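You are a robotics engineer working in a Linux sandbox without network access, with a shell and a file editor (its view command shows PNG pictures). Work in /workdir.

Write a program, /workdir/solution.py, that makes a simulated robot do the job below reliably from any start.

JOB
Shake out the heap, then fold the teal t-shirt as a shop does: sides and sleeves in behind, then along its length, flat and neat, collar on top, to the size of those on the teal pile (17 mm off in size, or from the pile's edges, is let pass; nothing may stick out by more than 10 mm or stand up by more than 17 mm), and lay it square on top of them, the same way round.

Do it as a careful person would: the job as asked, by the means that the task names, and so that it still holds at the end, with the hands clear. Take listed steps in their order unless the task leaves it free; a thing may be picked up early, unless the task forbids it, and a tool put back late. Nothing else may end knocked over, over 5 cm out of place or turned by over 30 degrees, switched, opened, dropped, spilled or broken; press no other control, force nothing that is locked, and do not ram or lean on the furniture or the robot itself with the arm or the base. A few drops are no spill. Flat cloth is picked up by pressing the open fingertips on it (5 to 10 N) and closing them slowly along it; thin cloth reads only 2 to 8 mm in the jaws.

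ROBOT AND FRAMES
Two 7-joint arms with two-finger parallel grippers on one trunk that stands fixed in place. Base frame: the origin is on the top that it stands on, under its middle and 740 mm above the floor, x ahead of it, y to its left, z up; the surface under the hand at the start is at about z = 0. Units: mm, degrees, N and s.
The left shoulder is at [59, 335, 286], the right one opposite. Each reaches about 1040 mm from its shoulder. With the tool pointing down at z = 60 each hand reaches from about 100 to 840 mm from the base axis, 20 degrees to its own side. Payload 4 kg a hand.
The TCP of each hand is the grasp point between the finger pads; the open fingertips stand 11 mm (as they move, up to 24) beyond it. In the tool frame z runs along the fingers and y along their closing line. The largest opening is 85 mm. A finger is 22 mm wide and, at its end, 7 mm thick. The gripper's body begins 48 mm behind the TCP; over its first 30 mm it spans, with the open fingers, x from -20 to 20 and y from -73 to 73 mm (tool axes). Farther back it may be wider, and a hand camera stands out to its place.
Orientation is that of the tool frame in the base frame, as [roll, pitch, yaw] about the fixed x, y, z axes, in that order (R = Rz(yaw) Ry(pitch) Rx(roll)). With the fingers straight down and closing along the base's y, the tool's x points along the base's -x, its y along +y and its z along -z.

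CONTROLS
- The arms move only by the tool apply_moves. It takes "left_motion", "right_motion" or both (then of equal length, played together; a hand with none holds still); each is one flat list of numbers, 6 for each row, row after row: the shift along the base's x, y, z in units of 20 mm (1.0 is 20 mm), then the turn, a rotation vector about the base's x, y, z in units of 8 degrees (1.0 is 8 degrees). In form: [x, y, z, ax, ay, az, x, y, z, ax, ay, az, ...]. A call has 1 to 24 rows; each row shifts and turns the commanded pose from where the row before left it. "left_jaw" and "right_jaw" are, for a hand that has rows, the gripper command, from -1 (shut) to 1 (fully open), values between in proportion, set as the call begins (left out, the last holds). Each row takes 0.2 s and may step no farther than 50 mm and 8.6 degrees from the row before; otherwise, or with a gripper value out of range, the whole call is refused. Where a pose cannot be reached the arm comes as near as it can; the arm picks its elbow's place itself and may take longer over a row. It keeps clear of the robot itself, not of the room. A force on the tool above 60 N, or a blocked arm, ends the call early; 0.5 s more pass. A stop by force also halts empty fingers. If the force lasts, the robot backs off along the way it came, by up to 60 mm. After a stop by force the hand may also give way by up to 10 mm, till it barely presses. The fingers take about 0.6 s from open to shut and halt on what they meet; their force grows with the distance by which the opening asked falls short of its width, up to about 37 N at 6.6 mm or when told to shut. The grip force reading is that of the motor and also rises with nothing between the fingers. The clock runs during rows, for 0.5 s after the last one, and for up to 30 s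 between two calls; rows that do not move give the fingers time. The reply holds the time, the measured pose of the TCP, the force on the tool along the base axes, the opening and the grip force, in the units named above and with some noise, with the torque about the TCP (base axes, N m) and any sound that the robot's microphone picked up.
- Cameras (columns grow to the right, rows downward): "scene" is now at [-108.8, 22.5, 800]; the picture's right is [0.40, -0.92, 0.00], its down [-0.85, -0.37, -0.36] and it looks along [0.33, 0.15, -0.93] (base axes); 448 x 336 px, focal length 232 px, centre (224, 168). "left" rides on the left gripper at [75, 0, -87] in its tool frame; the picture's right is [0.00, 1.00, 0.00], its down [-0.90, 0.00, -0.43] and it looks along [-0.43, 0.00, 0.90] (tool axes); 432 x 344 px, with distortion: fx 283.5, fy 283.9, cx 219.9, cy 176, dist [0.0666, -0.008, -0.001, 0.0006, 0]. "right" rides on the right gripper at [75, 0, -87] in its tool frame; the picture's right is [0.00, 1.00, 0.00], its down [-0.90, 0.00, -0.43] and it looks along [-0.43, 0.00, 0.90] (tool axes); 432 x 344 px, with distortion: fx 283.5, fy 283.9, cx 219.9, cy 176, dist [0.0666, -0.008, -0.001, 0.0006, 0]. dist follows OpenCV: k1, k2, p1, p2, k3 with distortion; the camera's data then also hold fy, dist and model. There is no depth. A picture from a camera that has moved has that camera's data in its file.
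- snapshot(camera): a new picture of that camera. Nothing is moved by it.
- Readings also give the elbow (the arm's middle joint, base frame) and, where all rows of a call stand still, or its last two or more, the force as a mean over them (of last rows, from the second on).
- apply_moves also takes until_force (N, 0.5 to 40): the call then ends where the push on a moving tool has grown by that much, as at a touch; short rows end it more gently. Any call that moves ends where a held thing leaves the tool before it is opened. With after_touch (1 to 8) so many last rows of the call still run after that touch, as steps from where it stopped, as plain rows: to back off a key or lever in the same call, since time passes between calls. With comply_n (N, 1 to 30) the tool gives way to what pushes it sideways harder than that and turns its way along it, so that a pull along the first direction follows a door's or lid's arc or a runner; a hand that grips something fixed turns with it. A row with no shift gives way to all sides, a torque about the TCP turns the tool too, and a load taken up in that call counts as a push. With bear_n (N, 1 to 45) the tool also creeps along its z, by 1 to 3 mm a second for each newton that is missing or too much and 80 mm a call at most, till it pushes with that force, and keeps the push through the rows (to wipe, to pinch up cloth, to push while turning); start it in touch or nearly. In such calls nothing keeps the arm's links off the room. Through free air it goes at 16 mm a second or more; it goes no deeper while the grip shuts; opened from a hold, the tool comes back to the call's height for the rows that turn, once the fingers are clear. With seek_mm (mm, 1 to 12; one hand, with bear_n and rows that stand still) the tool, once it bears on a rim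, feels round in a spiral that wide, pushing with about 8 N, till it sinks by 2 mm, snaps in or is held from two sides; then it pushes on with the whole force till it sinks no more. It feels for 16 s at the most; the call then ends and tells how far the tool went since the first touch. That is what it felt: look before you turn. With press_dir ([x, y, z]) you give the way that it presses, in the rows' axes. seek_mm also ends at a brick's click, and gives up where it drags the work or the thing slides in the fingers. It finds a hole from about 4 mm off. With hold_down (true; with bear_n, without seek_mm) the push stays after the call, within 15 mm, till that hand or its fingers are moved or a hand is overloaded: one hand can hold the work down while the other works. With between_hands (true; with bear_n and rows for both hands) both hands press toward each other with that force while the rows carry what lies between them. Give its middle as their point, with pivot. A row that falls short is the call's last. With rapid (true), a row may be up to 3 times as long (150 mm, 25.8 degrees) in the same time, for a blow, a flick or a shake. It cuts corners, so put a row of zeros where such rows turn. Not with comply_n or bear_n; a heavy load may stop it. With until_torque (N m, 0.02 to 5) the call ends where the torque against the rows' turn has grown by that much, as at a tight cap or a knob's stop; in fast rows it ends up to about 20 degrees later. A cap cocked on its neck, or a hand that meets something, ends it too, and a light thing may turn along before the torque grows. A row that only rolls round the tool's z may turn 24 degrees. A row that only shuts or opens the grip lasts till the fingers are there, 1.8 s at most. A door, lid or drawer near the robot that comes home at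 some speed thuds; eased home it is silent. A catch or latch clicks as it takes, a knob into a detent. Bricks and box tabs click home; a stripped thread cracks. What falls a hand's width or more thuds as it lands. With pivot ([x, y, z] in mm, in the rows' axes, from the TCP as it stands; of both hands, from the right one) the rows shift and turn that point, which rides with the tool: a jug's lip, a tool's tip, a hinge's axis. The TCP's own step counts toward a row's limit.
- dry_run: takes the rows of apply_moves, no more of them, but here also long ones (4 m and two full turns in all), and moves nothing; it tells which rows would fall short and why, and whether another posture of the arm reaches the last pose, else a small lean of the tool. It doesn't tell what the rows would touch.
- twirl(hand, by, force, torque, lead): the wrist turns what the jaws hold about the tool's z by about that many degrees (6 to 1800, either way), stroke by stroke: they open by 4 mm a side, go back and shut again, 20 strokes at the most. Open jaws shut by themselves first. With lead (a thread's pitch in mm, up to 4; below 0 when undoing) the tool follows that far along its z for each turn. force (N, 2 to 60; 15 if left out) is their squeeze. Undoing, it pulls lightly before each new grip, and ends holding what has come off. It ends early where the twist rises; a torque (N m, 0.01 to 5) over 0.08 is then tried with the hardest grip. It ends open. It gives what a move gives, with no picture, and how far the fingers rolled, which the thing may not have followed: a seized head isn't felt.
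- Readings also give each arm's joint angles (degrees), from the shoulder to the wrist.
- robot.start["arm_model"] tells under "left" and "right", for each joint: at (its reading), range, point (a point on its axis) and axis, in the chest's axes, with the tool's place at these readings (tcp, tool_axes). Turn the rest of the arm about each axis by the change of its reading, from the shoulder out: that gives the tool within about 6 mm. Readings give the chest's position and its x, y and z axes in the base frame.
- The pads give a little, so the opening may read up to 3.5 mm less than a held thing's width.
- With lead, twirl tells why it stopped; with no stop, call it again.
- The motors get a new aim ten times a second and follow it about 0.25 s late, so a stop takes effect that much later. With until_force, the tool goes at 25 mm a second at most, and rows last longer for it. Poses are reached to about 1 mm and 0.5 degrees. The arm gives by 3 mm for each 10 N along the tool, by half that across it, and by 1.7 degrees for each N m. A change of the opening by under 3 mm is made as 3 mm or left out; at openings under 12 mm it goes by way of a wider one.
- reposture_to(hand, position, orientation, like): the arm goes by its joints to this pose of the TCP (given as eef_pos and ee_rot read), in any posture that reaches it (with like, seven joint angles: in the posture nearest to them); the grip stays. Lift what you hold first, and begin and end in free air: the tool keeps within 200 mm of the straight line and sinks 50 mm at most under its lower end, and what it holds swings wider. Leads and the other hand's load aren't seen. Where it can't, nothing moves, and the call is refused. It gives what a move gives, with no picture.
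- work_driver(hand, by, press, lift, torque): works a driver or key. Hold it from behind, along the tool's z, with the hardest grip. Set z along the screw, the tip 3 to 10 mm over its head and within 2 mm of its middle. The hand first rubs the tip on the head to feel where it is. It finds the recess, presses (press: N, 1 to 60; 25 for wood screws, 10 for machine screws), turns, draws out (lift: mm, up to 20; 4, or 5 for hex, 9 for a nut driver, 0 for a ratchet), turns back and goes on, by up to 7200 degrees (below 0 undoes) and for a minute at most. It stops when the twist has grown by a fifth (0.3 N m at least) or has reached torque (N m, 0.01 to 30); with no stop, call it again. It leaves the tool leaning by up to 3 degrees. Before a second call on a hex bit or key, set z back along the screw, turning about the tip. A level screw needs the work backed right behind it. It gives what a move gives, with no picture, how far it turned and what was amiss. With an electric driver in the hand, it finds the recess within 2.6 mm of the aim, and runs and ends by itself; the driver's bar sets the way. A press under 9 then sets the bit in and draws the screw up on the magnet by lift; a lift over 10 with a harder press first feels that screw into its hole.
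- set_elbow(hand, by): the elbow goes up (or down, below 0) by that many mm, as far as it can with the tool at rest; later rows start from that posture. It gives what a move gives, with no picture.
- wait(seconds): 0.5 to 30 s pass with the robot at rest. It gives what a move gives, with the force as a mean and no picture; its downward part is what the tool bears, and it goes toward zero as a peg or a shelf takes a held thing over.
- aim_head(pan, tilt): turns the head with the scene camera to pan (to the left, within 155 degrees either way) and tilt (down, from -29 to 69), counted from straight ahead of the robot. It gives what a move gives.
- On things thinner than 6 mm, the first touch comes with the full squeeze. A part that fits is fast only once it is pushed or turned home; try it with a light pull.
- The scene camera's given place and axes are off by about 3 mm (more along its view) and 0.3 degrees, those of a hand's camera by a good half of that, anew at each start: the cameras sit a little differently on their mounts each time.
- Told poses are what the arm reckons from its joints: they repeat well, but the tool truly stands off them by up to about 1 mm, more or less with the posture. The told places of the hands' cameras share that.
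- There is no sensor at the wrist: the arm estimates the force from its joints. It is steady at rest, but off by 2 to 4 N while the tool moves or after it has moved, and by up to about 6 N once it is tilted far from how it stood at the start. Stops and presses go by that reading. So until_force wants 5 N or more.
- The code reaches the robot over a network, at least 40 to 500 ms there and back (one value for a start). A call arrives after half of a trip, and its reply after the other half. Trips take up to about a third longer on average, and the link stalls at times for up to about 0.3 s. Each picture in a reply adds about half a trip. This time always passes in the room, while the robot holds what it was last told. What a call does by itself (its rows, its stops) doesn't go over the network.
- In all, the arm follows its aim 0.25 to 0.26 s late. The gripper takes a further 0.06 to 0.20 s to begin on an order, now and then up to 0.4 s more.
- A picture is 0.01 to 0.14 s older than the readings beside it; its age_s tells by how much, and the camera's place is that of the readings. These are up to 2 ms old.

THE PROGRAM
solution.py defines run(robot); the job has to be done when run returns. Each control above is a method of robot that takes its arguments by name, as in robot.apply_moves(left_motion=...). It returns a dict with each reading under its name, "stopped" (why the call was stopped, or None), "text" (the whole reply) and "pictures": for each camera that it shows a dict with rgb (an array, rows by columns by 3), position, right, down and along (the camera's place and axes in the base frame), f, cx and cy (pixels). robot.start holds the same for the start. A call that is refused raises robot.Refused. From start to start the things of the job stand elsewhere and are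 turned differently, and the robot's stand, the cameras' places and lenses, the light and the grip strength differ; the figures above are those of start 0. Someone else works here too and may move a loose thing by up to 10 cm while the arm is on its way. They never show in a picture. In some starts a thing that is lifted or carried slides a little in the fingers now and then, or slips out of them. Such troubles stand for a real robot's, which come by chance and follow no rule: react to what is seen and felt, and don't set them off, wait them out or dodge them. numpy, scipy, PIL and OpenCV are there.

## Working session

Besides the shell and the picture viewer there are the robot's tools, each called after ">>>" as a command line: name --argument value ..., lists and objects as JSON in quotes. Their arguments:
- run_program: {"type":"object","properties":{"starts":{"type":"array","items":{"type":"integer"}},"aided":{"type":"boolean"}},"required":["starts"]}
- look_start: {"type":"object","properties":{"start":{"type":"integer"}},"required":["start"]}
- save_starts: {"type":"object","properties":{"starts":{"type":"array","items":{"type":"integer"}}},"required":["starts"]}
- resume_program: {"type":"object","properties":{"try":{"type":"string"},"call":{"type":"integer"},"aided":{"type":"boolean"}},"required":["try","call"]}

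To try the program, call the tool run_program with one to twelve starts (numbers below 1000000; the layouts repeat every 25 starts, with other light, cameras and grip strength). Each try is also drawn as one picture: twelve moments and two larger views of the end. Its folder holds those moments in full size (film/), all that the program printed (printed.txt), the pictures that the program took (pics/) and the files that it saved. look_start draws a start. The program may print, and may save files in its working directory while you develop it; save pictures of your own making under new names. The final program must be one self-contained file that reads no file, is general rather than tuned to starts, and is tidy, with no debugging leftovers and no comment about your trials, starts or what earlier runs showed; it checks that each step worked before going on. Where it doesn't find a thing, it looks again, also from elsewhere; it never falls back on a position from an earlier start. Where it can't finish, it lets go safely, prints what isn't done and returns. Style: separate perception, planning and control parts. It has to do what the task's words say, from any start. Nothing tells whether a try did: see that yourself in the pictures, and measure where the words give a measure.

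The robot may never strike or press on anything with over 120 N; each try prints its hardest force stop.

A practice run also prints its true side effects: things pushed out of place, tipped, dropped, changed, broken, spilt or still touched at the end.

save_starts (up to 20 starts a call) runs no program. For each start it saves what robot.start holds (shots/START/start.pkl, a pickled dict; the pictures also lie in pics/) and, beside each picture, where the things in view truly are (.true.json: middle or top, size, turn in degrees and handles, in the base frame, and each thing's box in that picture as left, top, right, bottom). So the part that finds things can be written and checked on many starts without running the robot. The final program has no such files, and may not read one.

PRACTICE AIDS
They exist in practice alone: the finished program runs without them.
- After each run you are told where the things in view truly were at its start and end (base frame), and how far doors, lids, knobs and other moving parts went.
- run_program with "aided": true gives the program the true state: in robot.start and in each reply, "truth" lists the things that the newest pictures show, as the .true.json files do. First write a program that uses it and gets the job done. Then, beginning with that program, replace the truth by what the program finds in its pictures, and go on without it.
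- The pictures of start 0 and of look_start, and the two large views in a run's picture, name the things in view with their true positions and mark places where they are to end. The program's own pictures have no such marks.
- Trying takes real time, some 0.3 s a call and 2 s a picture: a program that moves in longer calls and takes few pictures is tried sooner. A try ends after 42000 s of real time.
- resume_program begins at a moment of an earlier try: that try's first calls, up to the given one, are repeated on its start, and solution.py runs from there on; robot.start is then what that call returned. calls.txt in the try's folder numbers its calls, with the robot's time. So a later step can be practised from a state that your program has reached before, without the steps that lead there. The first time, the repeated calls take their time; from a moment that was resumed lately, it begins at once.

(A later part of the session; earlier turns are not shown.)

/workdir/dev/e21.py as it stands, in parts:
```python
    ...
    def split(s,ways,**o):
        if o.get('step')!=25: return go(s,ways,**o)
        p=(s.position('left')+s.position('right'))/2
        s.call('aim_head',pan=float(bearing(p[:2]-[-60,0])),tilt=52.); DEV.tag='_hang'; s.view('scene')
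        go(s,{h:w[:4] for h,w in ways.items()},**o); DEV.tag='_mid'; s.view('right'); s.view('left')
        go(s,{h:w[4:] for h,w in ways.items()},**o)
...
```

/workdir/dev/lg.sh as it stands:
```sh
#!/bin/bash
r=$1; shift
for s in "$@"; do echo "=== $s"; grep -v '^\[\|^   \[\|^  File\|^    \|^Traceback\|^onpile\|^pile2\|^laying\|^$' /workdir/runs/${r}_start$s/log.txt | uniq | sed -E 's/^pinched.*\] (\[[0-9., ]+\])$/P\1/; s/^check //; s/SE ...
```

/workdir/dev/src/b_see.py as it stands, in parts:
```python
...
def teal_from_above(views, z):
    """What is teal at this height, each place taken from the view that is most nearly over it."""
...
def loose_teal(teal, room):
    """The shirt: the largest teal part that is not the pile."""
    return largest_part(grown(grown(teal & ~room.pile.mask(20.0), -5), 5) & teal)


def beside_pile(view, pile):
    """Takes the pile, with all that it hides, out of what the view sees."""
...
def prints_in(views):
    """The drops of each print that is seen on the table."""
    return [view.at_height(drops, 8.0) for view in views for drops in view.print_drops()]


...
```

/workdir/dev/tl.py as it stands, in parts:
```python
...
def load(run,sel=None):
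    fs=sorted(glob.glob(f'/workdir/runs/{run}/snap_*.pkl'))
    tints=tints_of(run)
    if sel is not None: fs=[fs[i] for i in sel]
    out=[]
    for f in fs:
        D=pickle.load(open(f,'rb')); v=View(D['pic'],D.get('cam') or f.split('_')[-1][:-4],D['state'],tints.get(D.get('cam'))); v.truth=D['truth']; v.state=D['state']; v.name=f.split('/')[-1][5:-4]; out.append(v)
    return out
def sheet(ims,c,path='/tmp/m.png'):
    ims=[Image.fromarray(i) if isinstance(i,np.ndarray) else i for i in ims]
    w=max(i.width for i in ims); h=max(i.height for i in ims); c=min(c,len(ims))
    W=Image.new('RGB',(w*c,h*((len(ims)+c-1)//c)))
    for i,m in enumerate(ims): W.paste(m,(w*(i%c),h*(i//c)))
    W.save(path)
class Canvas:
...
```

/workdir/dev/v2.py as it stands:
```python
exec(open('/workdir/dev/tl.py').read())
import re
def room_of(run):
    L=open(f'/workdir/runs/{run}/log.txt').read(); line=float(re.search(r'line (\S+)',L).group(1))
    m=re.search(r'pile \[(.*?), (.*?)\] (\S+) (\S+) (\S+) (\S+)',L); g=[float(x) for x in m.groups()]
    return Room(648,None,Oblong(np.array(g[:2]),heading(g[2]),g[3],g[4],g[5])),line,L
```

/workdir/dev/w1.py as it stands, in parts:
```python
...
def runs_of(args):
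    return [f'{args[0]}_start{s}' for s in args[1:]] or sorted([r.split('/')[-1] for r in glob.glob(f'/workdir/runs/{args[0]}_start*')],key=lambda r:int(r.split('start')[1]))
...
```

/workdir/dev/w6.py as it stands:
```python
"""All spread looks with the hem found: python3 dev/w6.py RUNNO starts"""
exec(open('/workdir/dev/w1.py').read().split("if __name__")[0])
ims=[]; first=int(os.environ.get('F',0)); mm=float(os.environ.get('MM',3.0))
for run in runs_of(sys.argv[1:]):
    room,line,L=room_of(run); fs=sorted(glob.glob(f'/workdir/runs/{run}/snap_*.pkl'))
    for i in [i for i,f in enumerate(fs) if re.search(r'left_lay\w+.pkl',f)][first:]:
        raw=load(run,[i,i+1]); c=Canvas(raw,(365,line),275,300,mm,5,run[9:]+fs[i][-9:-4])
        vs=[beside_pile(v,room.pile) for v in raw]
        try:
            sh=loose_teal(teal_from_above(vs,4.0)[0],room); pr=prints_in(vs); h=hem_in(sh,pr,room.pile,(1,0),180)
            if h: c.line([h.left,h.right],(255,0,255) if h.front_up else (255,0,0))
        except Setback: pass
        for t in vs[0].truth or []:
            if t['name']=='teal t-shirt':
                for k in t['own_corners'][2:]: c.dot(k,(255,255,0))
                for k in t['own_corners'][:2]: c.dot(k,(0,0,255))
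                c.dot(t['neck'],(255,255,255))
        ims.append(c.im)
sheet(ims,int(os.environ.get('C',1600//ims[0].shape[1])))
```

View /tmp/m.png

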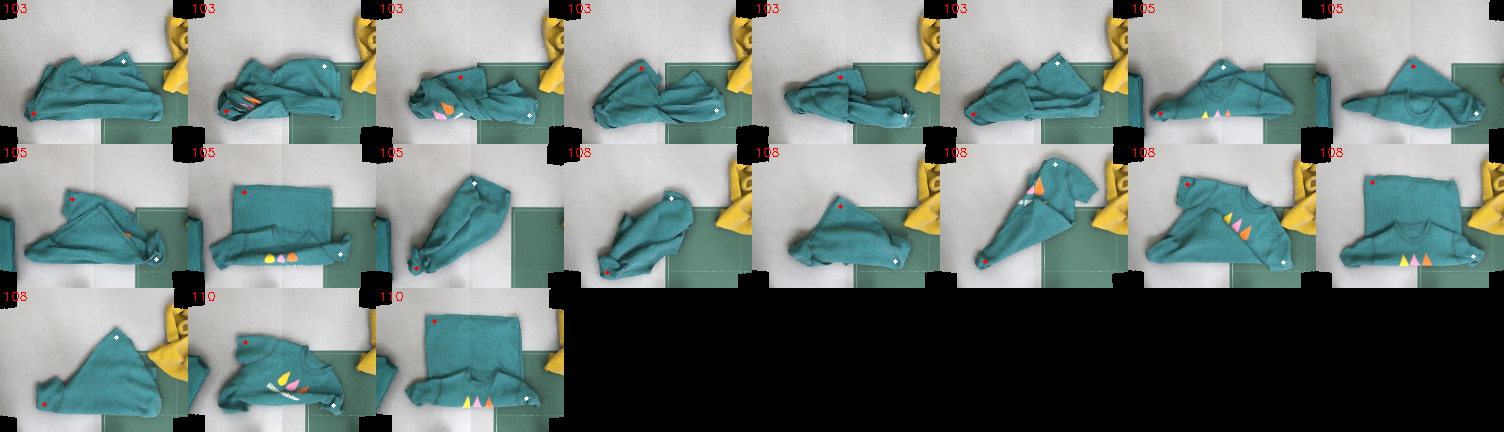

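>>> run_program --starts '[131,138,132,135,139,136,137,126,125,128,127,130]' --aided true

```text
start 131: the program ran to its end; ended at 1469 s after 631 calls; force stops 0; side effects: none; picture: runs/026_start131/film.png
truly, at the start (base frame, mm): teal t-shirt middle [243.0, 221.0, 32.0], its own corners (two of the hem, then the upper outer ends) [[169.0, 193.0, 1.0], [236.0, 222.0, 1.0], [319.0, 141.0, 1.0], [168.0, 278.0, 1.0]], the middle of its top edge [330.0, 223.0, 5.0], 21% lying open; yellow duster middle [440.0, -220.0, 20.0], its own corners [[502.0, -212.0, 1.0], [578.0, -275.0, 17.0], [341.0, -325.0, 2.0], [389.0, -129.0, 1.0]], 27% lying open; folded teal t-shirt middle [135.0, 564.0, 52.0], turned -75.0 degrees; folded teal t-shirt middle [147.0, 567.0, 31.0], turned -73.0 degrees
truly, at the end (base frame, mm): teal t-shirt middle [131.0, 572.0, 74.0], its own corners (two of the hem, then the upper outer ends) [[188.0, 642.0, 67.0], [211.0, 570.0, 65.0], [186.0, 521.0, 76.0], [156.0, 615.0, 74.0]], the middle of its top edge [254.0, 596.0, 52.0], 30% lying open; leaflet middle [537.0, -620.0, 133.0], turned -90.0 degrees; folded teal t-shirt middle [137.0, 567.0, 52.0], turned -77.0 degrees; folded teal t-shirt middle [141.0, 569.0, 10.0], turned -76.0 degrees; wooden caddy middle [228.0, -675.0, 35.0], turned -90.0 degrees; sanding block middle [107.0, -475.0, 18.0], turned -90.0 degrees
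Beginning again: forced a lower layer shows.
Done: the shirt lies folded on the pile.

start 138: the program ran to its end; ended at 1599 s after 647 calls; force stops 0; side effects: kids tee is still touched; picture: runs/026_start138/film.png
truly, at the start (base frame, mm): teal t-shirt middle [246.0, 279.0, 32.0], its own corners (two of the hem, then the upper outer ends) [[170.0, 302.0, 1.0], [241.0, 284.0, 1.0], [258.0, 169.0, 1.0], [222.0, 370.0, 1.0]], the middle of its top edge [317.0, 227.0, 5.0], 21% lying open; yellow duster middle [440.0, -220.0, 20.0], its own corners [[502.0, -212.0, 1.0], [578.0, -275.0, 17.0], [341.0, -325.0, 2.0], [389.0, -129.0, 1.0]], 27% lying open; folded teal t-shirt middle [125.0, 548.0, 52.0], turned -71.0 degrees
truly, at the end (base frame, mm): teal t-shirt middle [352.0, 84.0, 9.0], its own corners (two of the hem, then the upper outer ends) [[536.0, 184.0, 4.0], [576.0, -17.0, 2.0], [275.0, -47.0, 1.0], [206.0, 231.0, 6.0]], the middle of its top edge [192.0, 63.0, 10.0], 73% lying open; yellow duster middle [436.0, -237.0, 19.0], its own corners [[502.0, -212.0, 1.0], [582.0, -274.0, 17.0], [343.0, -338.0, 2.0], [396.0, -157.0, 3.0]], 26% lying open
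Beginning again: the shirt has slipped out of a hand.
Beginning again: the shirt has slipped out of a hand.
Beginning again: the width is off by 31 mm.
cap

start 132: the program ran to its end; ended at 1048 s after 488 calls; force stops 0; side effects: none; picture: runs/026_start132/film.png
truly, at the start (base frame, mm): teal t-shirt middle [219.0, -14.0, 32.0], its own corners (two of the hem, then the upper outer ends) [[148.0, -50.0, 1.0], [211.0, -14.0, 1.0], [304.0, -85.0, 1.0], [138.0, 34.0, 1.0]], the middle of its top edge [305.0, -2.0, 5.0], 20% lying open; folded teal t-shirt middle [237.0, 169.0, 52.0], turned -101.0 degrees; folded teal t-shirt middle [246.0, 158.0, 31.0], turned -100.0 degrees; yellow duster middle [440.0, -520.0, 20.0], its own corners [[502.0, -512.0, 1.0], [578.0, -575.0, 17.0], [341.0, -624.0, 2.0], [389.0, -429.0, 1.0]], 27% lying open; folded teal t-shirt middle [241.0, 166.0, 10.0], turned -103.0 degrees
truly, at the end (base frame, mm): teal t-shirt middle [235.0, 176.0, 74.0], its own corners (two of the hem, then the upper outer ends) [[334.0, 207.0, 69.0], [316.0, 130.0, 72.0], [265.0, 124.0, 71.0], [280.0, 209.0, 71.0]], the middle of its top edge [348.0, 143.0, 64.0], 28% lying open; yellow duster middle [440.0, -520.0, 20.0], its own corners [[502.0, -512.0, 1.0], [578.0, -575.0, 17.0], [342.0, -625.0, 2.0], [393.0, -433.0, 1.0]], 27% lying open
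Beginning again: forced a lower layer shows.
Done: the shirt lies folded on the pile.

start 135: the program ran to its end; ended at 1547 s after 660 calls; force stops 0; side effects: kids tee is still touched; picture: runs/026_start135/film.png
truly, at the start (base frame, mm): teal t-shirt middle [221.0, 47.0, 32.0], its own corners (two of the hem, then the upper outer ends) [[144.0, 28.0, 1.0], [214.0, 49.0, 1.0], [288.0, -41.0, 1.0], [153.0, 112.0, 1.0]], the middle of its top edge [308.0, 40.0, 5.0], 21% lying open; folded teal t-shirt middle [294.0, 278.0, 52.0], turned -114.0 degrees; folded teal t-shirt middle [301.0, 274.0, 31.0], turned -113.0 degrees; yellow duster middle [440.0, -420.0, 20.0], its own corners [[502.0, -412.0, 1.0], [578.0, -475.0, 17.0], [341.0, -524.0, 2.0], [389.0, -329.0, 1.0]], 27% lying open; folded teal t-shirt middle [297.0, 284.0, 10.0], turned -116.0 degrees
truly, at the end (base frame, mm): teal t-shirt middle [333.0, -59.0, 304.0], its own corners (two of the hem, then the upper outer ends) [[340.0, -232.0, 503.0], [342.0, 97.0, 505.0], [341.0, 99.0, 170.0], [333.0, -215.0, 165.0]], the middle of its top edge [352.0, -53.0, 100.0], 12% lying open
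Beginning again: forced a lower layer shows.
Beginning again: the shirt does not come to lie flat.
cap

start 139: the program ran to its end; ended at 953 s after 441 calls; force stops 0; side effects: none; picture: runs/026_start139/film.png
truly, at the start (base frame, mm): teal t-shirt middle [254.0, 244.0, 32.0], its own corners (two of the hem, then the upper outer ends) [[179.0, 272.0, 1.0], [249.0, 250.0, 1.0], [259.0, 134.0, 1.0], [235.0, 337.0, 1.0]], the middle of its top edge [321.0, 189.0, 5.0], 21% lying open; yellow duster middle [440.0, -170.0, 20.0], its own corners [[502.0, -162.0, 1.0], [578.0, -225.0, 17.0], [341.0, -275.0, 2.0], [389.0, -79.0, 1.0]], 27% lying open; folded teal t-shirt middle [230.0, 592.0, 52.0], turned -59.0 degrees; folded teal t-shirt middle [239.0, 591.0, 31.0], turned -58.0 degrees; folded teal t-shirt middle [231.0, 592.0, 10.0], turned -61.0 degrees
truly, at the end (base frame, mm): teal t-shirt middle [220.0, 586.0, 74.0], its own corners (two of the hem, then the upper outer ends) [[260.0, 659.0, 68.0], [297.0, 569.0, 74.0], [271.0, 579.0, 77.0], [224.0, 631.0, 79.0]], the middle of its top edge [327.0, 655.0, 64.0], 30% lying open; leaflet middle [537.0, -570.0, 133.0], turned -90.0 degrees; folded teal t-shirt middle [239.0, 591.0, 31.0], turned -58.0 degrees; wooden caddy middle [228.0, -625.0, 35.0], turned -90.0 degrees; sanding block middle [107.0, -425.0, 18.0], turned -90.0 degrees
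Beginning again: forced a lower layer shows.
Done: the shirt lies folded on the pile.

start 136: the program ran to its end; ended at 1573 s after 707 calls; force stops 0; side effects: none; picture: runs/026_start136/film.png
truly, at the start (base frame, mm): teal t-shirt middle [245.0, 50.0, 32.0], its own corners (two of the hem, then the upper outer ends) [[167.0, 41.0, 1.0], [239.0, 53.0, 1.0], [300.0, -45.0, 1.0], [186.0, 124.0, 1.0]], the middle of its top edge [331.0, 32.0, 5.0], 20% lying open; folded teal t-shirt middle [286.0, 342.0, 52.0], turned -112.0 degrees; folded teal t-shirt middle [293.0, 336.0, 31.0], turned -110.0 degrees; folded teal t-shirt middle [289.0, 346.0, 10.0], turned -113.0 degrees; yellow duster middle [440.0, -420.0, 20.0], its own corners [[502.0, -412.0, 1.0], [578.0, -475.0, 17.0], [341.0, -525.0, 2.0], [389.0, -329.0, 1.0]], 27% lying open
truly, at the end (base frame, mm): teal t-shirt middle [273.0, 347.0, 75.0], its own corners (two of the hem, then the upper outer ends) [[371.0, 346.0, 66.0], [334.0, 292.0, 68.0], [282.0, 276.0, 75.0], [302.0, 407.0, 68.0]], the middle of its top edge [396.0, 314.0, 64.0], 29% lying open; folded teal t-shirt middle [286.0, 342.0, 52.0], turned -112.0 degrees; yellow duster middle [440.0, -420.0, 20.0], its own corners [[502.0, -412.0, 1.0], [578.0, -475.0, 17.0], [341.0, -525.0, 2.0], [389.0, -329.0, 1.0]], 27% lying open; folded teal t-shirt middle [293.0, 336.0, 31.0], turned -110.0 degrees; folded teal t-shirt middle [289.0, 346.0, 10.0], turned -113.0 degrees
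Beginning again: forced a lower layer shows.
Beginning again: the width is off by 18 mm.
Done: the shirt lies folded on the pile.

start 137: the program ran to its end; ended at 1470 s after 671 calls; force stops 0; side effects: none; picture: runs/026_start137/film.png
truly, at the start (base frame, mm): teal t-shirt middle [154.0, 80.0, 32.0], its own corners (two of the hem, then the upper outer ends) [[74.0, 81.0, 1.0], [147.0, 84.0, 1.0], [196.0, -22.0, 1.0], [105.0, 161.0, 1.0]], the middle of its top edge [236.0, 51.0, 5.0], 21% lying open; folded teal t-shirt middle [291.0, 313.0, 52.0], turned -103.0 degrees; folded teal t-shirt middle [300.0, 302.0, 31.0], turned -102.0 degrees; folded teal t-shirt middle [295.0, 311.0, 10.0], turned -104.0 degrees
truly, at the end (base frame, mm): teal t-shirt middle [276.0, 314.0, 74.0], its own corners (two of the hem, then the upper outer ends) [[388.0, 343.0, 76.0], [355.0, 267.0, 67.0], [295.0, 243.0, 74.0], [310.0, 339.0, 82.0]], the middle of its top edge [392.0, 297.0, 64.0], 27% lying open; yellow duster middle [436.0, -425.0, 20.0], its own corners [[502.0, -412.0, 1.0], [578.0, -475.0, 17.0], [344.0, -531.0, 2.0], [345.0, -336.0, 1.0]], 26% lying open; folded teal t-shirt middle [291.0, 313.0, 52.0], turned -103.0 degrees; folded teal t-shirt middle [300.0, 302.0, 31.0], turned -102.0 degrees; folded teal t-shirt middle [295.0, 311.0, 10.0], turned -104.0 degrees
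Beginning again: the shirt has slipped out of a hand.
Beginning again: forced a lower layer shows.
Done: the shirt lies folded on the pile.

start 126: the program ran to its end; ended at 1359 s after 615 calls; force stops 0; side effects: none; picture: runs/026_start126/film.png
truly, at the start (base frame, mm): teal t-shirt middle [221.0, 181.0, 32.0], its own corners (two of the hem, then the upper outer ends) [[142.0, 186.0, 1.0], [215.0, 185.0, 1.0], [258.0, 77.0, 1.0], [176.0, 264.0, 1.0]], the middle of its top edge [302.0, 148.0, 5.0], 21% lying open; folded teal t-shirt middle [231.0, 576.0, 52.0], turned -97.0 degrees; folded teal t-shirt middle [241.0, 568.0, 31.0], turned -96.0 degrees; folded teal t-shirt middle [235.0, 573.0, 10.0], turned -98.0 degrees; yellow duster middle [440.0, -220.0, 20.0], its own corners [[502.0, -212.0, 1.0], [578.0, -275.0, 17.0], [341.0, -325.0, 2.0], [389.0, -129.0, 1.0]], 27% lying open
truly, at the end (base frame, mm): teal t-shirt middle [219.0, 582.0, 74.0], its own corners (two of the hem, then the upper outer ends) [[310.0, 634.0, 66.0], [304.0, 537.0, 68.0], [212.0, 527.0, 74.0], [241.0, 611.0, 67.0]], the middle of its top edge [341.0, 563.0, 64.0], 29% lying open; folded teal t-shirt middle [231.0, 576.0, 52.0], turned -97.0 degrees; folded teal t-shirt middle [241.0, 568.0, 31.0], turned -95.0 degrees; leaflet middle [537.0, -620.0, 133.0], turned -90.0 degrees; folded teal t-shirt middle [235.0, 572.0, 10.0], turned -98.0 degrees; wooden caddy middle [228.0, -675.0, 35.0], turned -90.0 degrees; sanding block middle [107.0, -475.0, 18.0], turned -90.0 degrees
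Beginning again: forced a lower layer shows.
Done: the shirt lies folded on the pile.

start 125: the program ran to its end; ended at 1493 s after 709 calls; force stops 0; side effects: kids tee is still touched; picture: runs/026_start125/film.png
truly, at the start (base frame, mm): teal t-shirt middle [160.0, 76.0, 32.0], its own corners (two of the hem, then the upper outer ends) [[89.0, 40.0, 1.0], [152.0, 76.0, 1.0], [245.0, 5.0, 1.0], [79.0, 124.0, 1.0]], the middle of its top edge [246.0, 88.0, 5.0], 21% lying open; folded teal t-shirt middle [261.0, 286.0, 52.0], turned -73.0 degrees; folded teal t-shirt middle [273.0, 288.0, 31.0], turned -72.0 degrees; folded teal t-shirt middle [265.0, 293.0, 10.0], turned -75.0 degrees; yellow duster middle [440.0, -420.0, 20.0], its own corners [[502.0, -412.0, 1.0], [578.0, -475.0, 17.0], [341.0, -525.0, 2.0], [389.0, -329.0, 1.0]], 27% lying open
truly, at the end (base frame, mm): teal t-shirt middle [358.0, -99.0, 21.0], its own corners (two of the hem, then the upper outer ends) [[485.0, -91.0, 2.0], [413.0, -113.0, 1.0], [386.0, -184.0, 1.0], [394.0, -63.0, 1.0]], the middle of its top edge [244.0, -123.0, 2.0], 22% lying open; yellow duster middle [437.0, -425.0, 20.0], its own corners [[502.0, -412.0, 1.0], [578.0, -475.0, 17.0], [345.0, -531.0, 2.0], [381.0, -350.0, 1.0]], 26% lying open; folded teal t-shirt middle [261.0, 286.0, 52.0], turned -73.0 degrees; folded teal t-shirt middle [273.0, 288.0, 31.0], turned -72.0 degrees; folded teal t-shirt middle [265.0, 293.0, 10.0], turned -75.0 degrees
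cap

start 128: the program ran to its end; ended at 1444 s after 689 calls; force stops 0; side effects: kids tee is still touched; picture: runs/026_start128/film.png
truly, at the start (base frame, mm): teal t-shirt middle [235.0, 314.0, 32.0], its own corners (two of the hem, then the upper outer ends) [[156.0, 309.0, 1.0], [228.0, 318.0, 1.0], [285.0, 216.0, 1.0], [179.0, 391.0, 1.0]], the middle of its top edge [319.0, 292.0, 5.0], 20% lying open; folded teal t-shirt middle [267.0, 587.0, 52.0], turned -86.0 degrees; folded teal t-shirt middle [280.0, 590.0, 31.0], turned -84.0 degrees; yellow duster middle [440.0, -170.0, 20.0], its own corners [[502.0, -162.0, 1.0], [578.0, -225.0, 17.0], [341.0, -275.0, 2.0], [389.0, -79.0, 1.0]], 27% lying open; folded teal t-shirt middle [273.0, 593.0, 10.0], turned -87.0 degrees
truly, at the end (base frame, mm): teal t-shirt middle [387.0, 141.0, 323.0], its own corners (two of the hem, then the upper outer ends) [[363.0, 11.0, 110.0], [383.0, 293.0, 149.0], [399.0, 331.0, 431.0], [386.0, -71.0, 414.0]], the middle of its top edge [431.0, 127.0, 318.0], 21% lying open; yellow duster middle [440.0, -170.0, 19.0], its own corners [[502.0, -162.0, 1.0], [578.0, -225.0, 17.0], [334.0, -272.0, 2.0], [397.0, -82.0, 1.0]], 27% lying open
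cap

start 127: the program ran to its end; ended at 1498 s after 691 calls; force stops 0; side effects: kids tee is still touched; picture: runs/026_start127/film.png
truly, at the start (base frame, mm): teal t-shirt middle [233.0, 33.0, 32.0], its own corners (two of the hem, then the upper outer ends) [[155.0, 20.0, 1.0], [226.0, 36.0, 1.0], [293.0, -59.0, 1.0], [170.0, 104.0, 1.0]], the middle of its top edge [319.0, 20.0, 5.0], 21% lying open; folded teal t-shirt middle [278.0, 344.0, 52.0], turned -95.0 degrees; folded teal t-shirt middle [289.0, 338.0, 31.0], turned -94.0 degrees; folded teal t-shirt middle [283.0, 342.0, 10.0], turned -97.0 degrees; yellow duster middle [440.0, -420.0, 20.0], its own corners [[502.0, -412.0, 1.0], [578.0, -475.0, 17.0], [341.0, -525.0, 2.0], [389.0, -329.0, 1.0]], 27% lying open
truly, at the end (base frame, mm): teal t-shirt middle [354.0, 19.0, 11.0], its own corners (two of the hem, then the upper outer ends) [[249.0, 159.0, 1.0], [431.0, 92.0, 2.0], [533.0, -103.0, 1.0], [304.0, 68.0, 1.0]], the middle of its top edge [423.0, -64.0, 2.0], 42% lying open; folded teal t-shirt middle [289.0, 338.0, 31.0], turned -94.0 degrees; folded teal t-shirt middle [278.0, 344.0, 52.0], turned -95.0 degrees; folded teal t-shirt middle [283.0, 342.0, 10.0], turned -97.0 degrees; yellow duster middle [440.0, -420.0, 20.0], its own corners [[502.0, -412.0, 1.0], [578.0, -475.0, 17.0], [341.0, -525.0, 2.0], [389.0, -329.0, 1.0]], 27% lying open
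cap

start 130: the program ran to its end; ended at 1493 s after 708 calls; force stops 0; side effects: kids tee is still touched; picture: runs/026_start130/film.png
truly, at the start (base frame, mm): teal t-shirt middle [219.0, 62.0, 32.0], its own corners (two of the hem, then the upper outer ends) [[140.0, 71.0, 1.0], [213.0, 66.0, 1.0], [250.0, -44.0, 1.0], [178.0, 147.0, 1.0]], the middle of its top edge [297.0, 24.0, 5.0], 21% lying open; folded teal t-shirt middle [255.0, 320.0, 52.0], turned -85.0 degrees; folded teal t-shirt middle [268.0, 323.0, 31.0], turned -84.0 degrees; folded teal t-shirt middle [261.0, 326.0, 10.0], turned -87.0 degrees; yellow duster middle [440.0, -420.0, 20.0], its own corners [[502.0, -412.0, 1.0], [578.0, -475.0, 17.0], [341.0, -525.0, 2.0], [389.0, -329.0, 1.0]], 27% lying open
truly, at the end (base frame, mm): teal t-shirt middle [333.0, -35.0, 299.0], its own corners (two of the hem, then the upper outer ends) [[332.0, 111.0, 503.0], [332.0, -150.0, 513.0], [319.0, -162.0, 190.0], [312.0, 119.0, 163.0]], the middle of its top edge [347.0, -50.0, 99.0], 16% lying open
cap
```

```bash
cd /workdir; cat > dev/lg2.sh <<'E'
#!/bin/bash
/workdir/dev/lg.sh "$@" | sed -E 's/\|hem [^|]*\|HEM//g; s/\|hem no//g; s/flat no ([0-9]+)[0-9]{3}\.0/a\1/g; s/\|P\[[^]]*\]//g; s/span [0-9.]+ ([0-9]+)[0-9.]*/s\1/g; s/flat \[[^]]*\] [-0-9.]+ ([0-9]+)[0-9.]* ([0-9]+)[0-9.]*/FLAT \1 \2/g; s/folded \[[^]]*\] [-0-9.]+ ([0-9.]+) ([0-9.]+) 20.0/F \1x\2/g; s/\|strip [^|]*//g; s/the first side.s crease is off/c1/g; s/the width is off/w/g; s/the length is off/l/g; s/a part sticks out/out/g; s/it hangs over/over/g; s/a lower layer shows/shows/g; s/it lies aside/aside/g; s/([0-9])\.[0-9]+/\1/g; s/OPEN /O/g; s/BYONE (l|r)[a-z]*/ONE\1/g; s/\|pile [^|]*//; s/\|felt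 [0-9]+//g'
E
chmod +x dev/lg2.sh; dev/lg2.sh 026 131 138 132 135 139 136 137 126
```

```text
=== 131
felt 16|top 57|O0|s384|hem 296 2|s306|FLAT 425 150|rough 28|c1 6|w -3|F 182x222|l 4|out 2|F 183x220|misfit 13 3|misfit 6 0|aside 6|over 11|shows 0|FORCED FAIL shows|!finish : forced shows|LETGO|TAKEOFF|ONEl|a41|O1|s403|a57|O2|s339|ONEr|a47|O1|s410|a56|O2|s306|ONEr|a39|O1|s313|a109|O2|s425|a74|O2|s376|a88|hem 292 10|s293|FLAT 424 155|rough 30|hem 302 -2|s304|FLAT 417 155|rough 36|hem 302 1|s305|FLAT 421 155|rough 44|hem 304 0|s308|FLAT 420 153|rough 44|c1 -2|w 4|F 190x220|l 2|out 5|F 191x220|misfit 5 0|misfit 3 0|aside 3|over 9|shows 0
=== 138
felt 20|top 58|O0|!draw_taut : the shirt has slipped out of a hand|!open_heap : the shirt has slipped out of a hand|!spread : the shirt has slipped out of a hand|LETGO|O0|s181|ONEl|O1|s339|a68|hem 240 -43|!spread_by_hem : the shirt has slipped out of a hand|!spread : the shirt has slipped out of a hand|LETGO|O0|s217|ONEl|a48|O1|s441|a63|hem 258 -41|s278|hem 268 167 up|s284|a117|hem 277 0|O2|s409|a84|hem 246 61|s265|a116|hem 288 1|s305|a121|hem 302 1|O2|s415|a94|hem 285 -65|s300|a119|hem 310 0|s327|FLAT 396 156|rough 48|hem 307 4|s319|FLAT 404 151|rough 53|hem 296 4|s315|FLAT 407 157|rough 39|c1 1|w 30|!check : w by 31 mm|LETGO|O0|s418|a63|O2|s329|a74|O2|s424|a65|O2|s325|a57|O2|s423|ONEl|a50|O1|s423|a66|O2|s355|a71|hem 242 79|s260|a102|hem 258 0|s277|CAP
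=== 132
felt 20|top 57|O0|s363|hem 298 0|s297|FLAT 422 160|rough 23|c1 -5|w 6|F 190x218|l 0|out 3|F 191x219|misfit -2 0|aside -2|over 12|shows 0|FORCED FAIL shows|!finish : forced shows|LETGO|TAKEOFF|ONEl|a35|O1|s241|ONEr|a54|O1|s441|a67|O2|s408|hem 297 -12|s306|FLAT 427 154|rough 29|hem 297 3|s301|FLAT 424 160|rough 22|c1 -2|w -4|F 179x210|l -7|out 3|F 181x210|misfit -14 11|misfit 0 6|aside 0|over 11|shows 6
=== 135
felt 20|top 56|O0|s366|hem 282 4|s289|FLAT 411 159|rough 23|c1 -0|w -5|F 177x221|l 4|out 2|F 178x220|misfit -2 0|aside -2|over 10|shows 0|FORCED FAIL shows|!finish : forced shows|LETGO|TAKEOFF|ONEl|a39|O1|s325|a43|O2|s351|ONEl|a50|O1|s458|a88|hem 243 59|s253|a113|hem 247 -1|s261|a129|hem 250 160|O2|s466|a91|hem 253 60|s270|a117|hem 273 -2|s282|a120|hem 315 -1|O2|s466|a99|hem 302 58|s311|a126|hem 303 -4|s315|a128|hem 312 -1|O2|s466|a102|O2|s442|a102|hem 299 5|s313|!spread : the shirt does not come to lie flat|LETGO|O0|s460|a66|hem 325 23|s342|a62|hem 281 -90|s301|a116|hem 263 -76|O2|s457|a97|O2|s428|a99|hem 289 0|s296|CAP
=== 139
felt 20|top 56|O0|s368|hem 272 0|s279|FLAT 433 158|rough 19|c1 4|w -2|F 187x219|l -0|out 2|F 186x219|misfit 7 0|misfit 4 0|aside 4|over 11|shows 0|FORCED FAIL shows|!finish : forced shows|LETGO|TAKEOFF|ONEl|a53|O1|s407|a71|hem 245 -53|s255|FLAT 408 155|rough 37|hem 284 -2|s292|FLAT 412 156|rough 29|c1 10|w 3|F 188x222|l 2|out 5|F 188x223|misfit 5 0|misfit 4 0|aside 4|over 8|shows 0
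=== 136
felt 16|top 57|O0|s374|hem 286 5|s277|FLAT 426 157|rough 22|c1 9|w -4|F 175x217|l 0|out 3|F 176x216|misfit -11 7|misfit -1 0|aside -1|over 7|shows 0|FORCED FAIL shows|!finish : forced shows|LETGO|TAKEOFF|ONEl|a43|O1|s345|a58|O2|s350|ONEl|a48|O1|s434|a80|O2|s344|a83|hem 300 19|s308|hem 306 1 up|hem 289 87 up|s296|FLAT 432 155|rough 42|hem 290 -1|s290|FLAT 416 144|rough 64|hem 292 4|s294|FLAT 432 153|rough 31|c1 5|w 18|!check : w by 18 mm|LETGO|O0|s415|a79|hem 239 76|s261|FLAT 415 148|rough 54|hem 288 0|s303|FLAT 425 155|rough 25|c1 5|w 4|F 183x220|l 2|out 1|F 185x220|misfit 5 0|misfit 3 0|aside 3|over 13|shows 0
=== 137
felt 20|top 55|O0|s411|hem 311 -3|!draw_taut : the shirt has slipped out of a hand|!spread_by_hem : the shirt has slipped out of a hand|!spread : the shirt has slipped out of a hand|LETGO|O0|s225|ONEl|a60|O1|s450|O2|s423|hem 301 -2|s304|FLAT 431 156|rough 30|hem 308 2|s303|FLAT 417 160|rough 19|c1 -1|w -0|F 185x215|l -4|out 3|F 185x214|misfit 2 0|aside 2|over 10|shows 0|FORCED FAIL shows|!finish : forced shows|LETGO|TAKEOFF|ONEl|a26|O1|s329|a66|O2|s359|a61|O2|s409|a50|O2|s400|ONEr|a47|O1|s418|a74|hem 288 -51|s311|a110|O2|s440|a126|hem 303 0|s305|FLAT 422 156|rough 26|c1 -5|w -12|F 178x218|l -1|out 1|F 177x219|misfit -7 3|misfit -3 1|aside -3|over 9|shows 1
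=== 126
felt 16|top 56|O0|s383|hem 253 80|s269|a98|hem 251 -5|s268|a113|hem 279 -79|O2|s450|a102|O2|s419|a98|hem 292 0|s302|hem 309 -1 up|hem 284 -90 up|s275|FLAT 405 154|rough 61|hem 308 0|s299|FLAT 411 155|rough 45|c1 3|w 9|F 196x214|l -3|out 1|F 198x213|misfit 11 0|misfit 10 0|misfit 8 0|aside 8|over 13|shows 0|FORCED FAIL shows|!finish : forced shows|LETGO|TAKEOFF|ONEl|a48|O1|s415|a69|hem 272 -55|s284|FLAT 411 155|rough 37|hem 298 0|s312|FLAT 415 154|rough 40|hem 287 -3|s287|FLAT 410 158|rough 23|c1 6|w 7|F 191x210|l -7|out 4|F 191x209|misfit 11 0|misfit 5 3|aside 5|over 15|shows 3
```

```bash
cd /workdir; dev/lg2.sh 026 125 128 127 130
```

```text
=== 125
felt 20|top 57|O0|s384|MESS [314, -148]|O0|s298|ONEl|a59|O1|s428|a61|hem 326 -27|s347|a62|hem 278 82|s295|a74|hem 312 0|O2|s432|a76|hem 255 46|s274|O2|s426|a118|hem 304 1|s314|hem 309 0 up|hem 292 88 up|s305|a127|hem 301 1|O2|s422|a97|hem 255 64|s269|a117|hem 261 3|s277|a126|hem 276 -7|O2|s467|a82|hem 241 60|s259|!spread : the shirt does not come to lie flat|AGAIN the shirt does not come to lie flat|LETGO|O0|s459|a84|O2|s399|a101|hem 308 -1|s316|FLAT 423 153|rough 28|SPREAD OK|MESS [484, 46]|O0|s191|ONEl|a39|O1|s288|ONEr|a53|O1|s450|a78|O2|s444|a53|O2|s322|ONEr|a64|O1|s458|O2|s418|hem 296 4|s311|FLAT 417 158|rough 21|SPREAD OK|MESS [492, -34]|O0|CAP
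=== 128
felt 16|top 57|O0|s363|MESS [398, 174]|O0|s265|ONEl|a50|O1|s359|a105|hem 308 -3|s302|FLAT 428 160|rough 22|SPREAD OK|MESS [420, 96]|O0|s221|ONEl|a53|O1|s434|a68|hem 262 38|s283|a92|hem 290 -4|s308|a113|hem 291 -7|O2|s414|a98|hem 264 72|s281|O2|s460|O2|s428|hem 294 -1|s294|FLAT 425 154|rough 30|hem 299 1|s298|FLAT 416 160|rough 20|SPREAD OK|MESS [522, 244]|O0|s374|a77|hem 256 51|s277|FLAT 407 143|rough 42|hem 303 -1|s297|FLAT 398 158|rough 20|SPREAD OK|MESS [342, 220]|O0|s161|ONEl|a59|O1|s450|a63|hem 260 -39|s279|FLAT 427 153|rough 24|SPREAD OK|MESS [370, 180]|O0|s164|ONEl|a69|hem 254 -128|a85|hem 286 82|s309|a115|hem 266 152|O2|s419|a89|O2|CAP
=== 127
felt 20|top 56|O0|s371|MESS [348, -18]|O0|s349|O2|s364|a102|hem 308 -1|s312|FLAT 419 160|rough 20|SPREAD OK|MESS [224, 0]|O0|s187|ONEl|a38|O1|s302|a62|hem 338 -42|s354|a129|hem 339 3|s354|a133|hem 263 71|O2|s465|a106|O2|s425|a100|hem 293 4|s302|hem 296 -3 up|hem 285 -90 up|s291|FLAT 414 156|rough 50|hem 312 -1|s303|FLAT 426 158|rough 30|SPREAD OK|MESS [270, 136]|O0|s242|ONEl|a43|O1|s406|a99|hem 304 -3|s312|FLAT 419 157|rough 30|hem 294 3|s301|FLAT 429 158|rough 20|SPREAD OK|MESS [222, -128]|O0|s309|a81|hem 327 -60|s343|a125|hem 254 91|s269|FLAT 409 156|rough 35|hem 272 3|s271|FLAT 413 158|rough 35|SPREAD OK|MESS [514, 64]|O0|s263|ONEl|a66|O1|CAP
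=== 130
felt 20|top 56|O0|s385|MESS [386, 74]|O0|s206|ONEl|a60|hem 306 -152|a77|hem 308 91|s302|a92|hem 323 -2|O2|s299|ONEr|a55|O1|s419|a85|hem 265 69|s285|hem 309 0 up|hem 294 -89 up|s310|FLAT 436 155|rough 35|SPREAD OK|MESS [342, 26]|O0|s269|ONEl|a67|O1|s394|a75|O2|s332|a53|O2|s396|ONEl|a52|O1|s404|a68|O2|s325|a79|hem 323 -64|s343|a96|O2|s426|a121|hem 300 0|s317|FLAT 420 159|rough 26|SPREAD OK|MESS [510, 12]|O0|s216|ONEl|a45|O1|s381|a69|hem 317 9|s328|a122|hem 335 4|s351|a131|hem 276 -84|O2|s459|a90|O2|s415|a96|hem 275 9|s284|hem 298 0 up|hem 277 -85 up|CAP
```

```bash
cd /workdir; sed -i 's/\[first:\]:/[first:first+int(os.environ.get("N",99))]:/' dev/w6.py; N=10 MM=3.6 C=10 python3 dev/w6.py 026 126 138; cp /tmp/m.png /tmp/m1.png; F=4 N=20 MM=3.6 C=10 python3 dev/w6.py 026 135; python3 - <<'E'
from PIL import Image
a,b=Image.open('/tmp/m1.png'),Image.open('/tmp/m.png'); im=Image.new('RGB',(max(a.width,b.width),a.height+b.height)); im.paste(a,(0,0)); im.paste(b,(0,a.height)); im.save('/tmp/m.png'); print(im.size)
E
grep -B7 -m1 'SETBACK' runs/026_start138/log.txt | cut -c1-200;  grep -B6 -m1 'SETBACK' runs/026_start137/log.txt | cut -c1-200; grep -B4 -m1 'SETBACK in spread_by_hem' runs/026_start138/log.txt | cut -c1-200
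```

```text
(1670, 612)
[50] t=91.2 r=12 L[214, 361, 33] F[2, 0, 2] w46.4 q[-20, 34, -8, -11] | R[262, 184, 30] F[1, 0, 1] w46.4 q[68, 50, 0, -56]
[51] t=92.8 r=39 L[215, 360, 28] F[2, -2, 14] w47.2 q[-21, 35, -9, -10] | R[262, 186, 25] F[1, -2, 6] w46.8 q[68, 50, 0, -55]
[52] t=94.4 r=39 L[215, 361, 29] F[1, -2, 10] w47.6 q[-21, 35, -9, -10] | R[262, 186, 25] F[1, -2, 6] w46.8 q[68, 50, 0, -55]
[53] t=100.9 r=191 L[216, 360, 31] F[2, -3, 15] w7.6 q[-21, 35, -9, -11] | R[262, 187, 28] F[0, 2, 8] w5.6 q[68, 50, 0, -56]
pinched [214.3, 361.2, 23.8, 196.4, -20.1, -5.9] [261.9, 184.3, 21.3, -167.8, -0.0, -0.0] [7.6, 5.6]
[54] t=105.0 r=88 L[381, 164, 440] F[2, -1, 1] w5.6 q[2, 8, -30, -33] | R[380, -14, 440] F[-1, 1, -1] w5.2 q[47, 19, 5, -45]
[55] t=110.4 r=96 L[380, 277, 441] F[0, 0, 1] w0.0 q[-11, 2, -21, -11] | R[379, -128, 440] F[1, 0, -1] w5.2 q[38, 8, 8, -33]   ! ['stopped in row 7 (left hand): the held thing left the tool; the comma
SETBACK in draw_taut : the shirt has slipped out of a hand
[71] t=126.8 r=10 L[512, 83, 26] F[2, 0, 7] w28.1 q[29, 46, 1, -113] | R[494, -195, 26] F[-2, -1, 5] w28.7 q[17, 42, 0, -110]
[72] t=127.6 r=9 L[512, 83, 26] F[2, 0, 7] w28.1 q[29, 46, 1, -113] | R[494, -195, 26] F[-2, -1, 7] w28.7 q[17, 42, 0, -110]
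[73] t=133.8 r=82 L[513, 83, 27] F[2, 0, 7] w3.2 q[29, 46, 2, -113] | R[495, -194, 26] F[-3, 0, 10] w4.9 q[17, 42, 0, -110]
pinched [510.9, 83.9, 23.3, 266.5, -0.0, -0.0] [493.7, -194.5, 23.3, -273.5, 0.0, 0.0] [3.2, 4.9]
[74] t=137.3 r=38 L[329, 117, 530] F[2, 1, -2] w2.9 q[37, 1, 0, -127] | R[330, -158, 530] F[0, -1, -3] w3.5 q[28, 0, -4, -122]
[75] t=139.1 r=17 L[330, 148, 529] F[0, -1, 0] w2.9 q[35, 0, 1, -124] | R[330, -187, 530] F[-1, -1, -2] w0.0 q[26, -2, -1, -117]   ! ['stopped in row 2 (right hand): the held thing left the tool; the 
SETBACK in draw_taut : the shirt has slipped out of a hand
[136] t=296.9 r=12 L[417, 86, 26] F[2, -1, 7] w28.0 q[34, 40, 0, -80] | R[275, -63, 27] F[1, 2, 6] w28.4 q[52, 33, 3, -152]
[137] t=303.4 r=86 L[417, 86, 26] F[1, -2, 6] w2.8 q[34, 40, 0, -80] | R[274, -62, 27] F[2, 2, 6] w0.8 q[52, 33, 3, -151]
pinched [416.8, 87.5, 23.3, 226.8, -0.0, -0.0] [274.5, -62.9, 23.9, -293.2, 1.2, 2.8] [2.8, 0.8]
[138] t=306.9 r=38 L[329, 176, 530] F[2, 0, 0] w2.4 q[36, -1, 6, -119] | R[330, -28, 530] F[-1, 0, -1] w0.4 q[51, 10, 5, -116]
SETBACK in spread_by_hem : the shirt has slipped out of a hand
```

View /tmp/m.png

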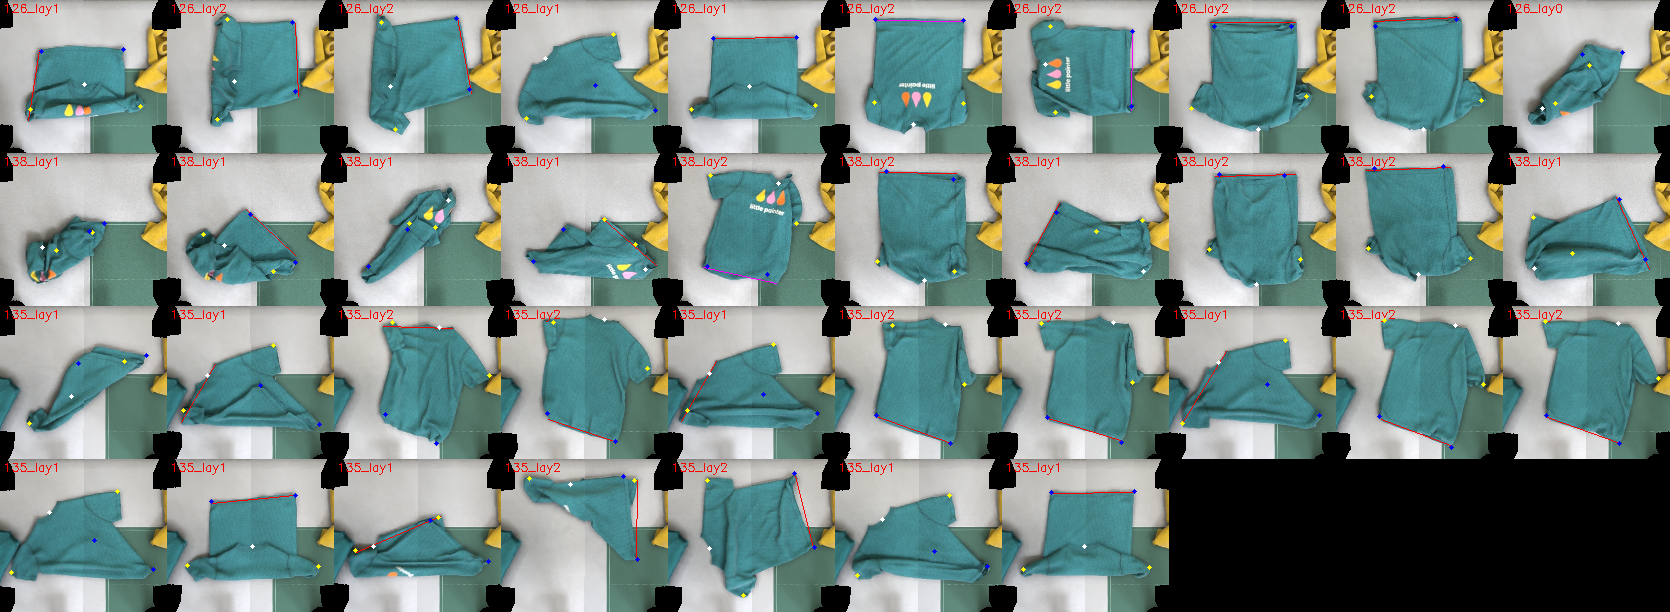

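```bash
cd /workdir; cat > dev/w13.py <<'E'
"""Collects masks of all spread looks with the true hem: -> /tmp/lays.pkl"""
exec(open('/workdir/dev/w1.py').read().split("if __name__")[0])
out=[]
for no in sys.argv[1:]:
  for run in runs_of([no]):
    try: room,line,L=room_of(run)
    except Exception: continue
    fs=sorted(glob.glob(f'/workdir/runs/{run}/snap_*.pkl'))
    for n,i in enumerate([i for i,f in enumerate(fs) if re.search(r'left_lay\w+.pkl',f) and i+1<len(fs)]):
        raw=load(run,[i,i+1]); vs=[beside_pile(v,room.pile) for v in raw]
        t=[t for v in vs for t in v.truth or [] if t['name']=='teal t-shirt']
        if not t: continue
        sh=loose_teal(teal_from_above(vs,4.0)[0],room)
        out.append(dict(run=run,i=i,n=n,tag=fs[i][-8:-4],mask=np.packbits(sh),prints=prints_in(vs),w=room.pile.width,l=room.pile.length,hem=np.array(t[0]['own_corners'])[:2,:2],slv=np.array(t[0]['own_corners'])[2:,:2],neck=np.array(t[0]['neck'][:2])))
pickle.dump(out,open('/workdir/dev/lays.pkl','wb')); print(len(out))
E
time python3 dev/w13.py 021 023 024 026; cat > /tmp/g.py <<'E'
exec(open('/workdir/dev/w1.py').read().split("if __name__")[0])
ims=[]
for s,idx in (('131',(1,10,11,12,13)),('136',(11,12,13)),('126',(7,8))):
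    run='026_start'+s; room,line,L=room_of(run); fs=sorted(glob.glob(f'/workdir/runs/{run}/snap_*.pkl'))
    I=[i for i,f in enumerate(fs) if re.search(r'left_lay\w+.pkl',f)]
    for k in idx:
        raw=load(run,[I[k],I[k]+1]); c=Canvas(raw,(375,line),240,235,1.6,5,s+' %d'%k)
        for t in raw[0].truth or []:
            if t['name']=='teal t-shirt':
                for q in t['own_corners'][2:]: c.dot(q,(255,255,0))
                for q in t['own_corners'][:2]: c.dot(q,(0,0,255))
        ims.append(c.im)
sheet(ims,5)
E
python3 /tmp/g.py
```

```text
445
real	0m57.524s
user	0m50.111s
sys	0m8.456s
```

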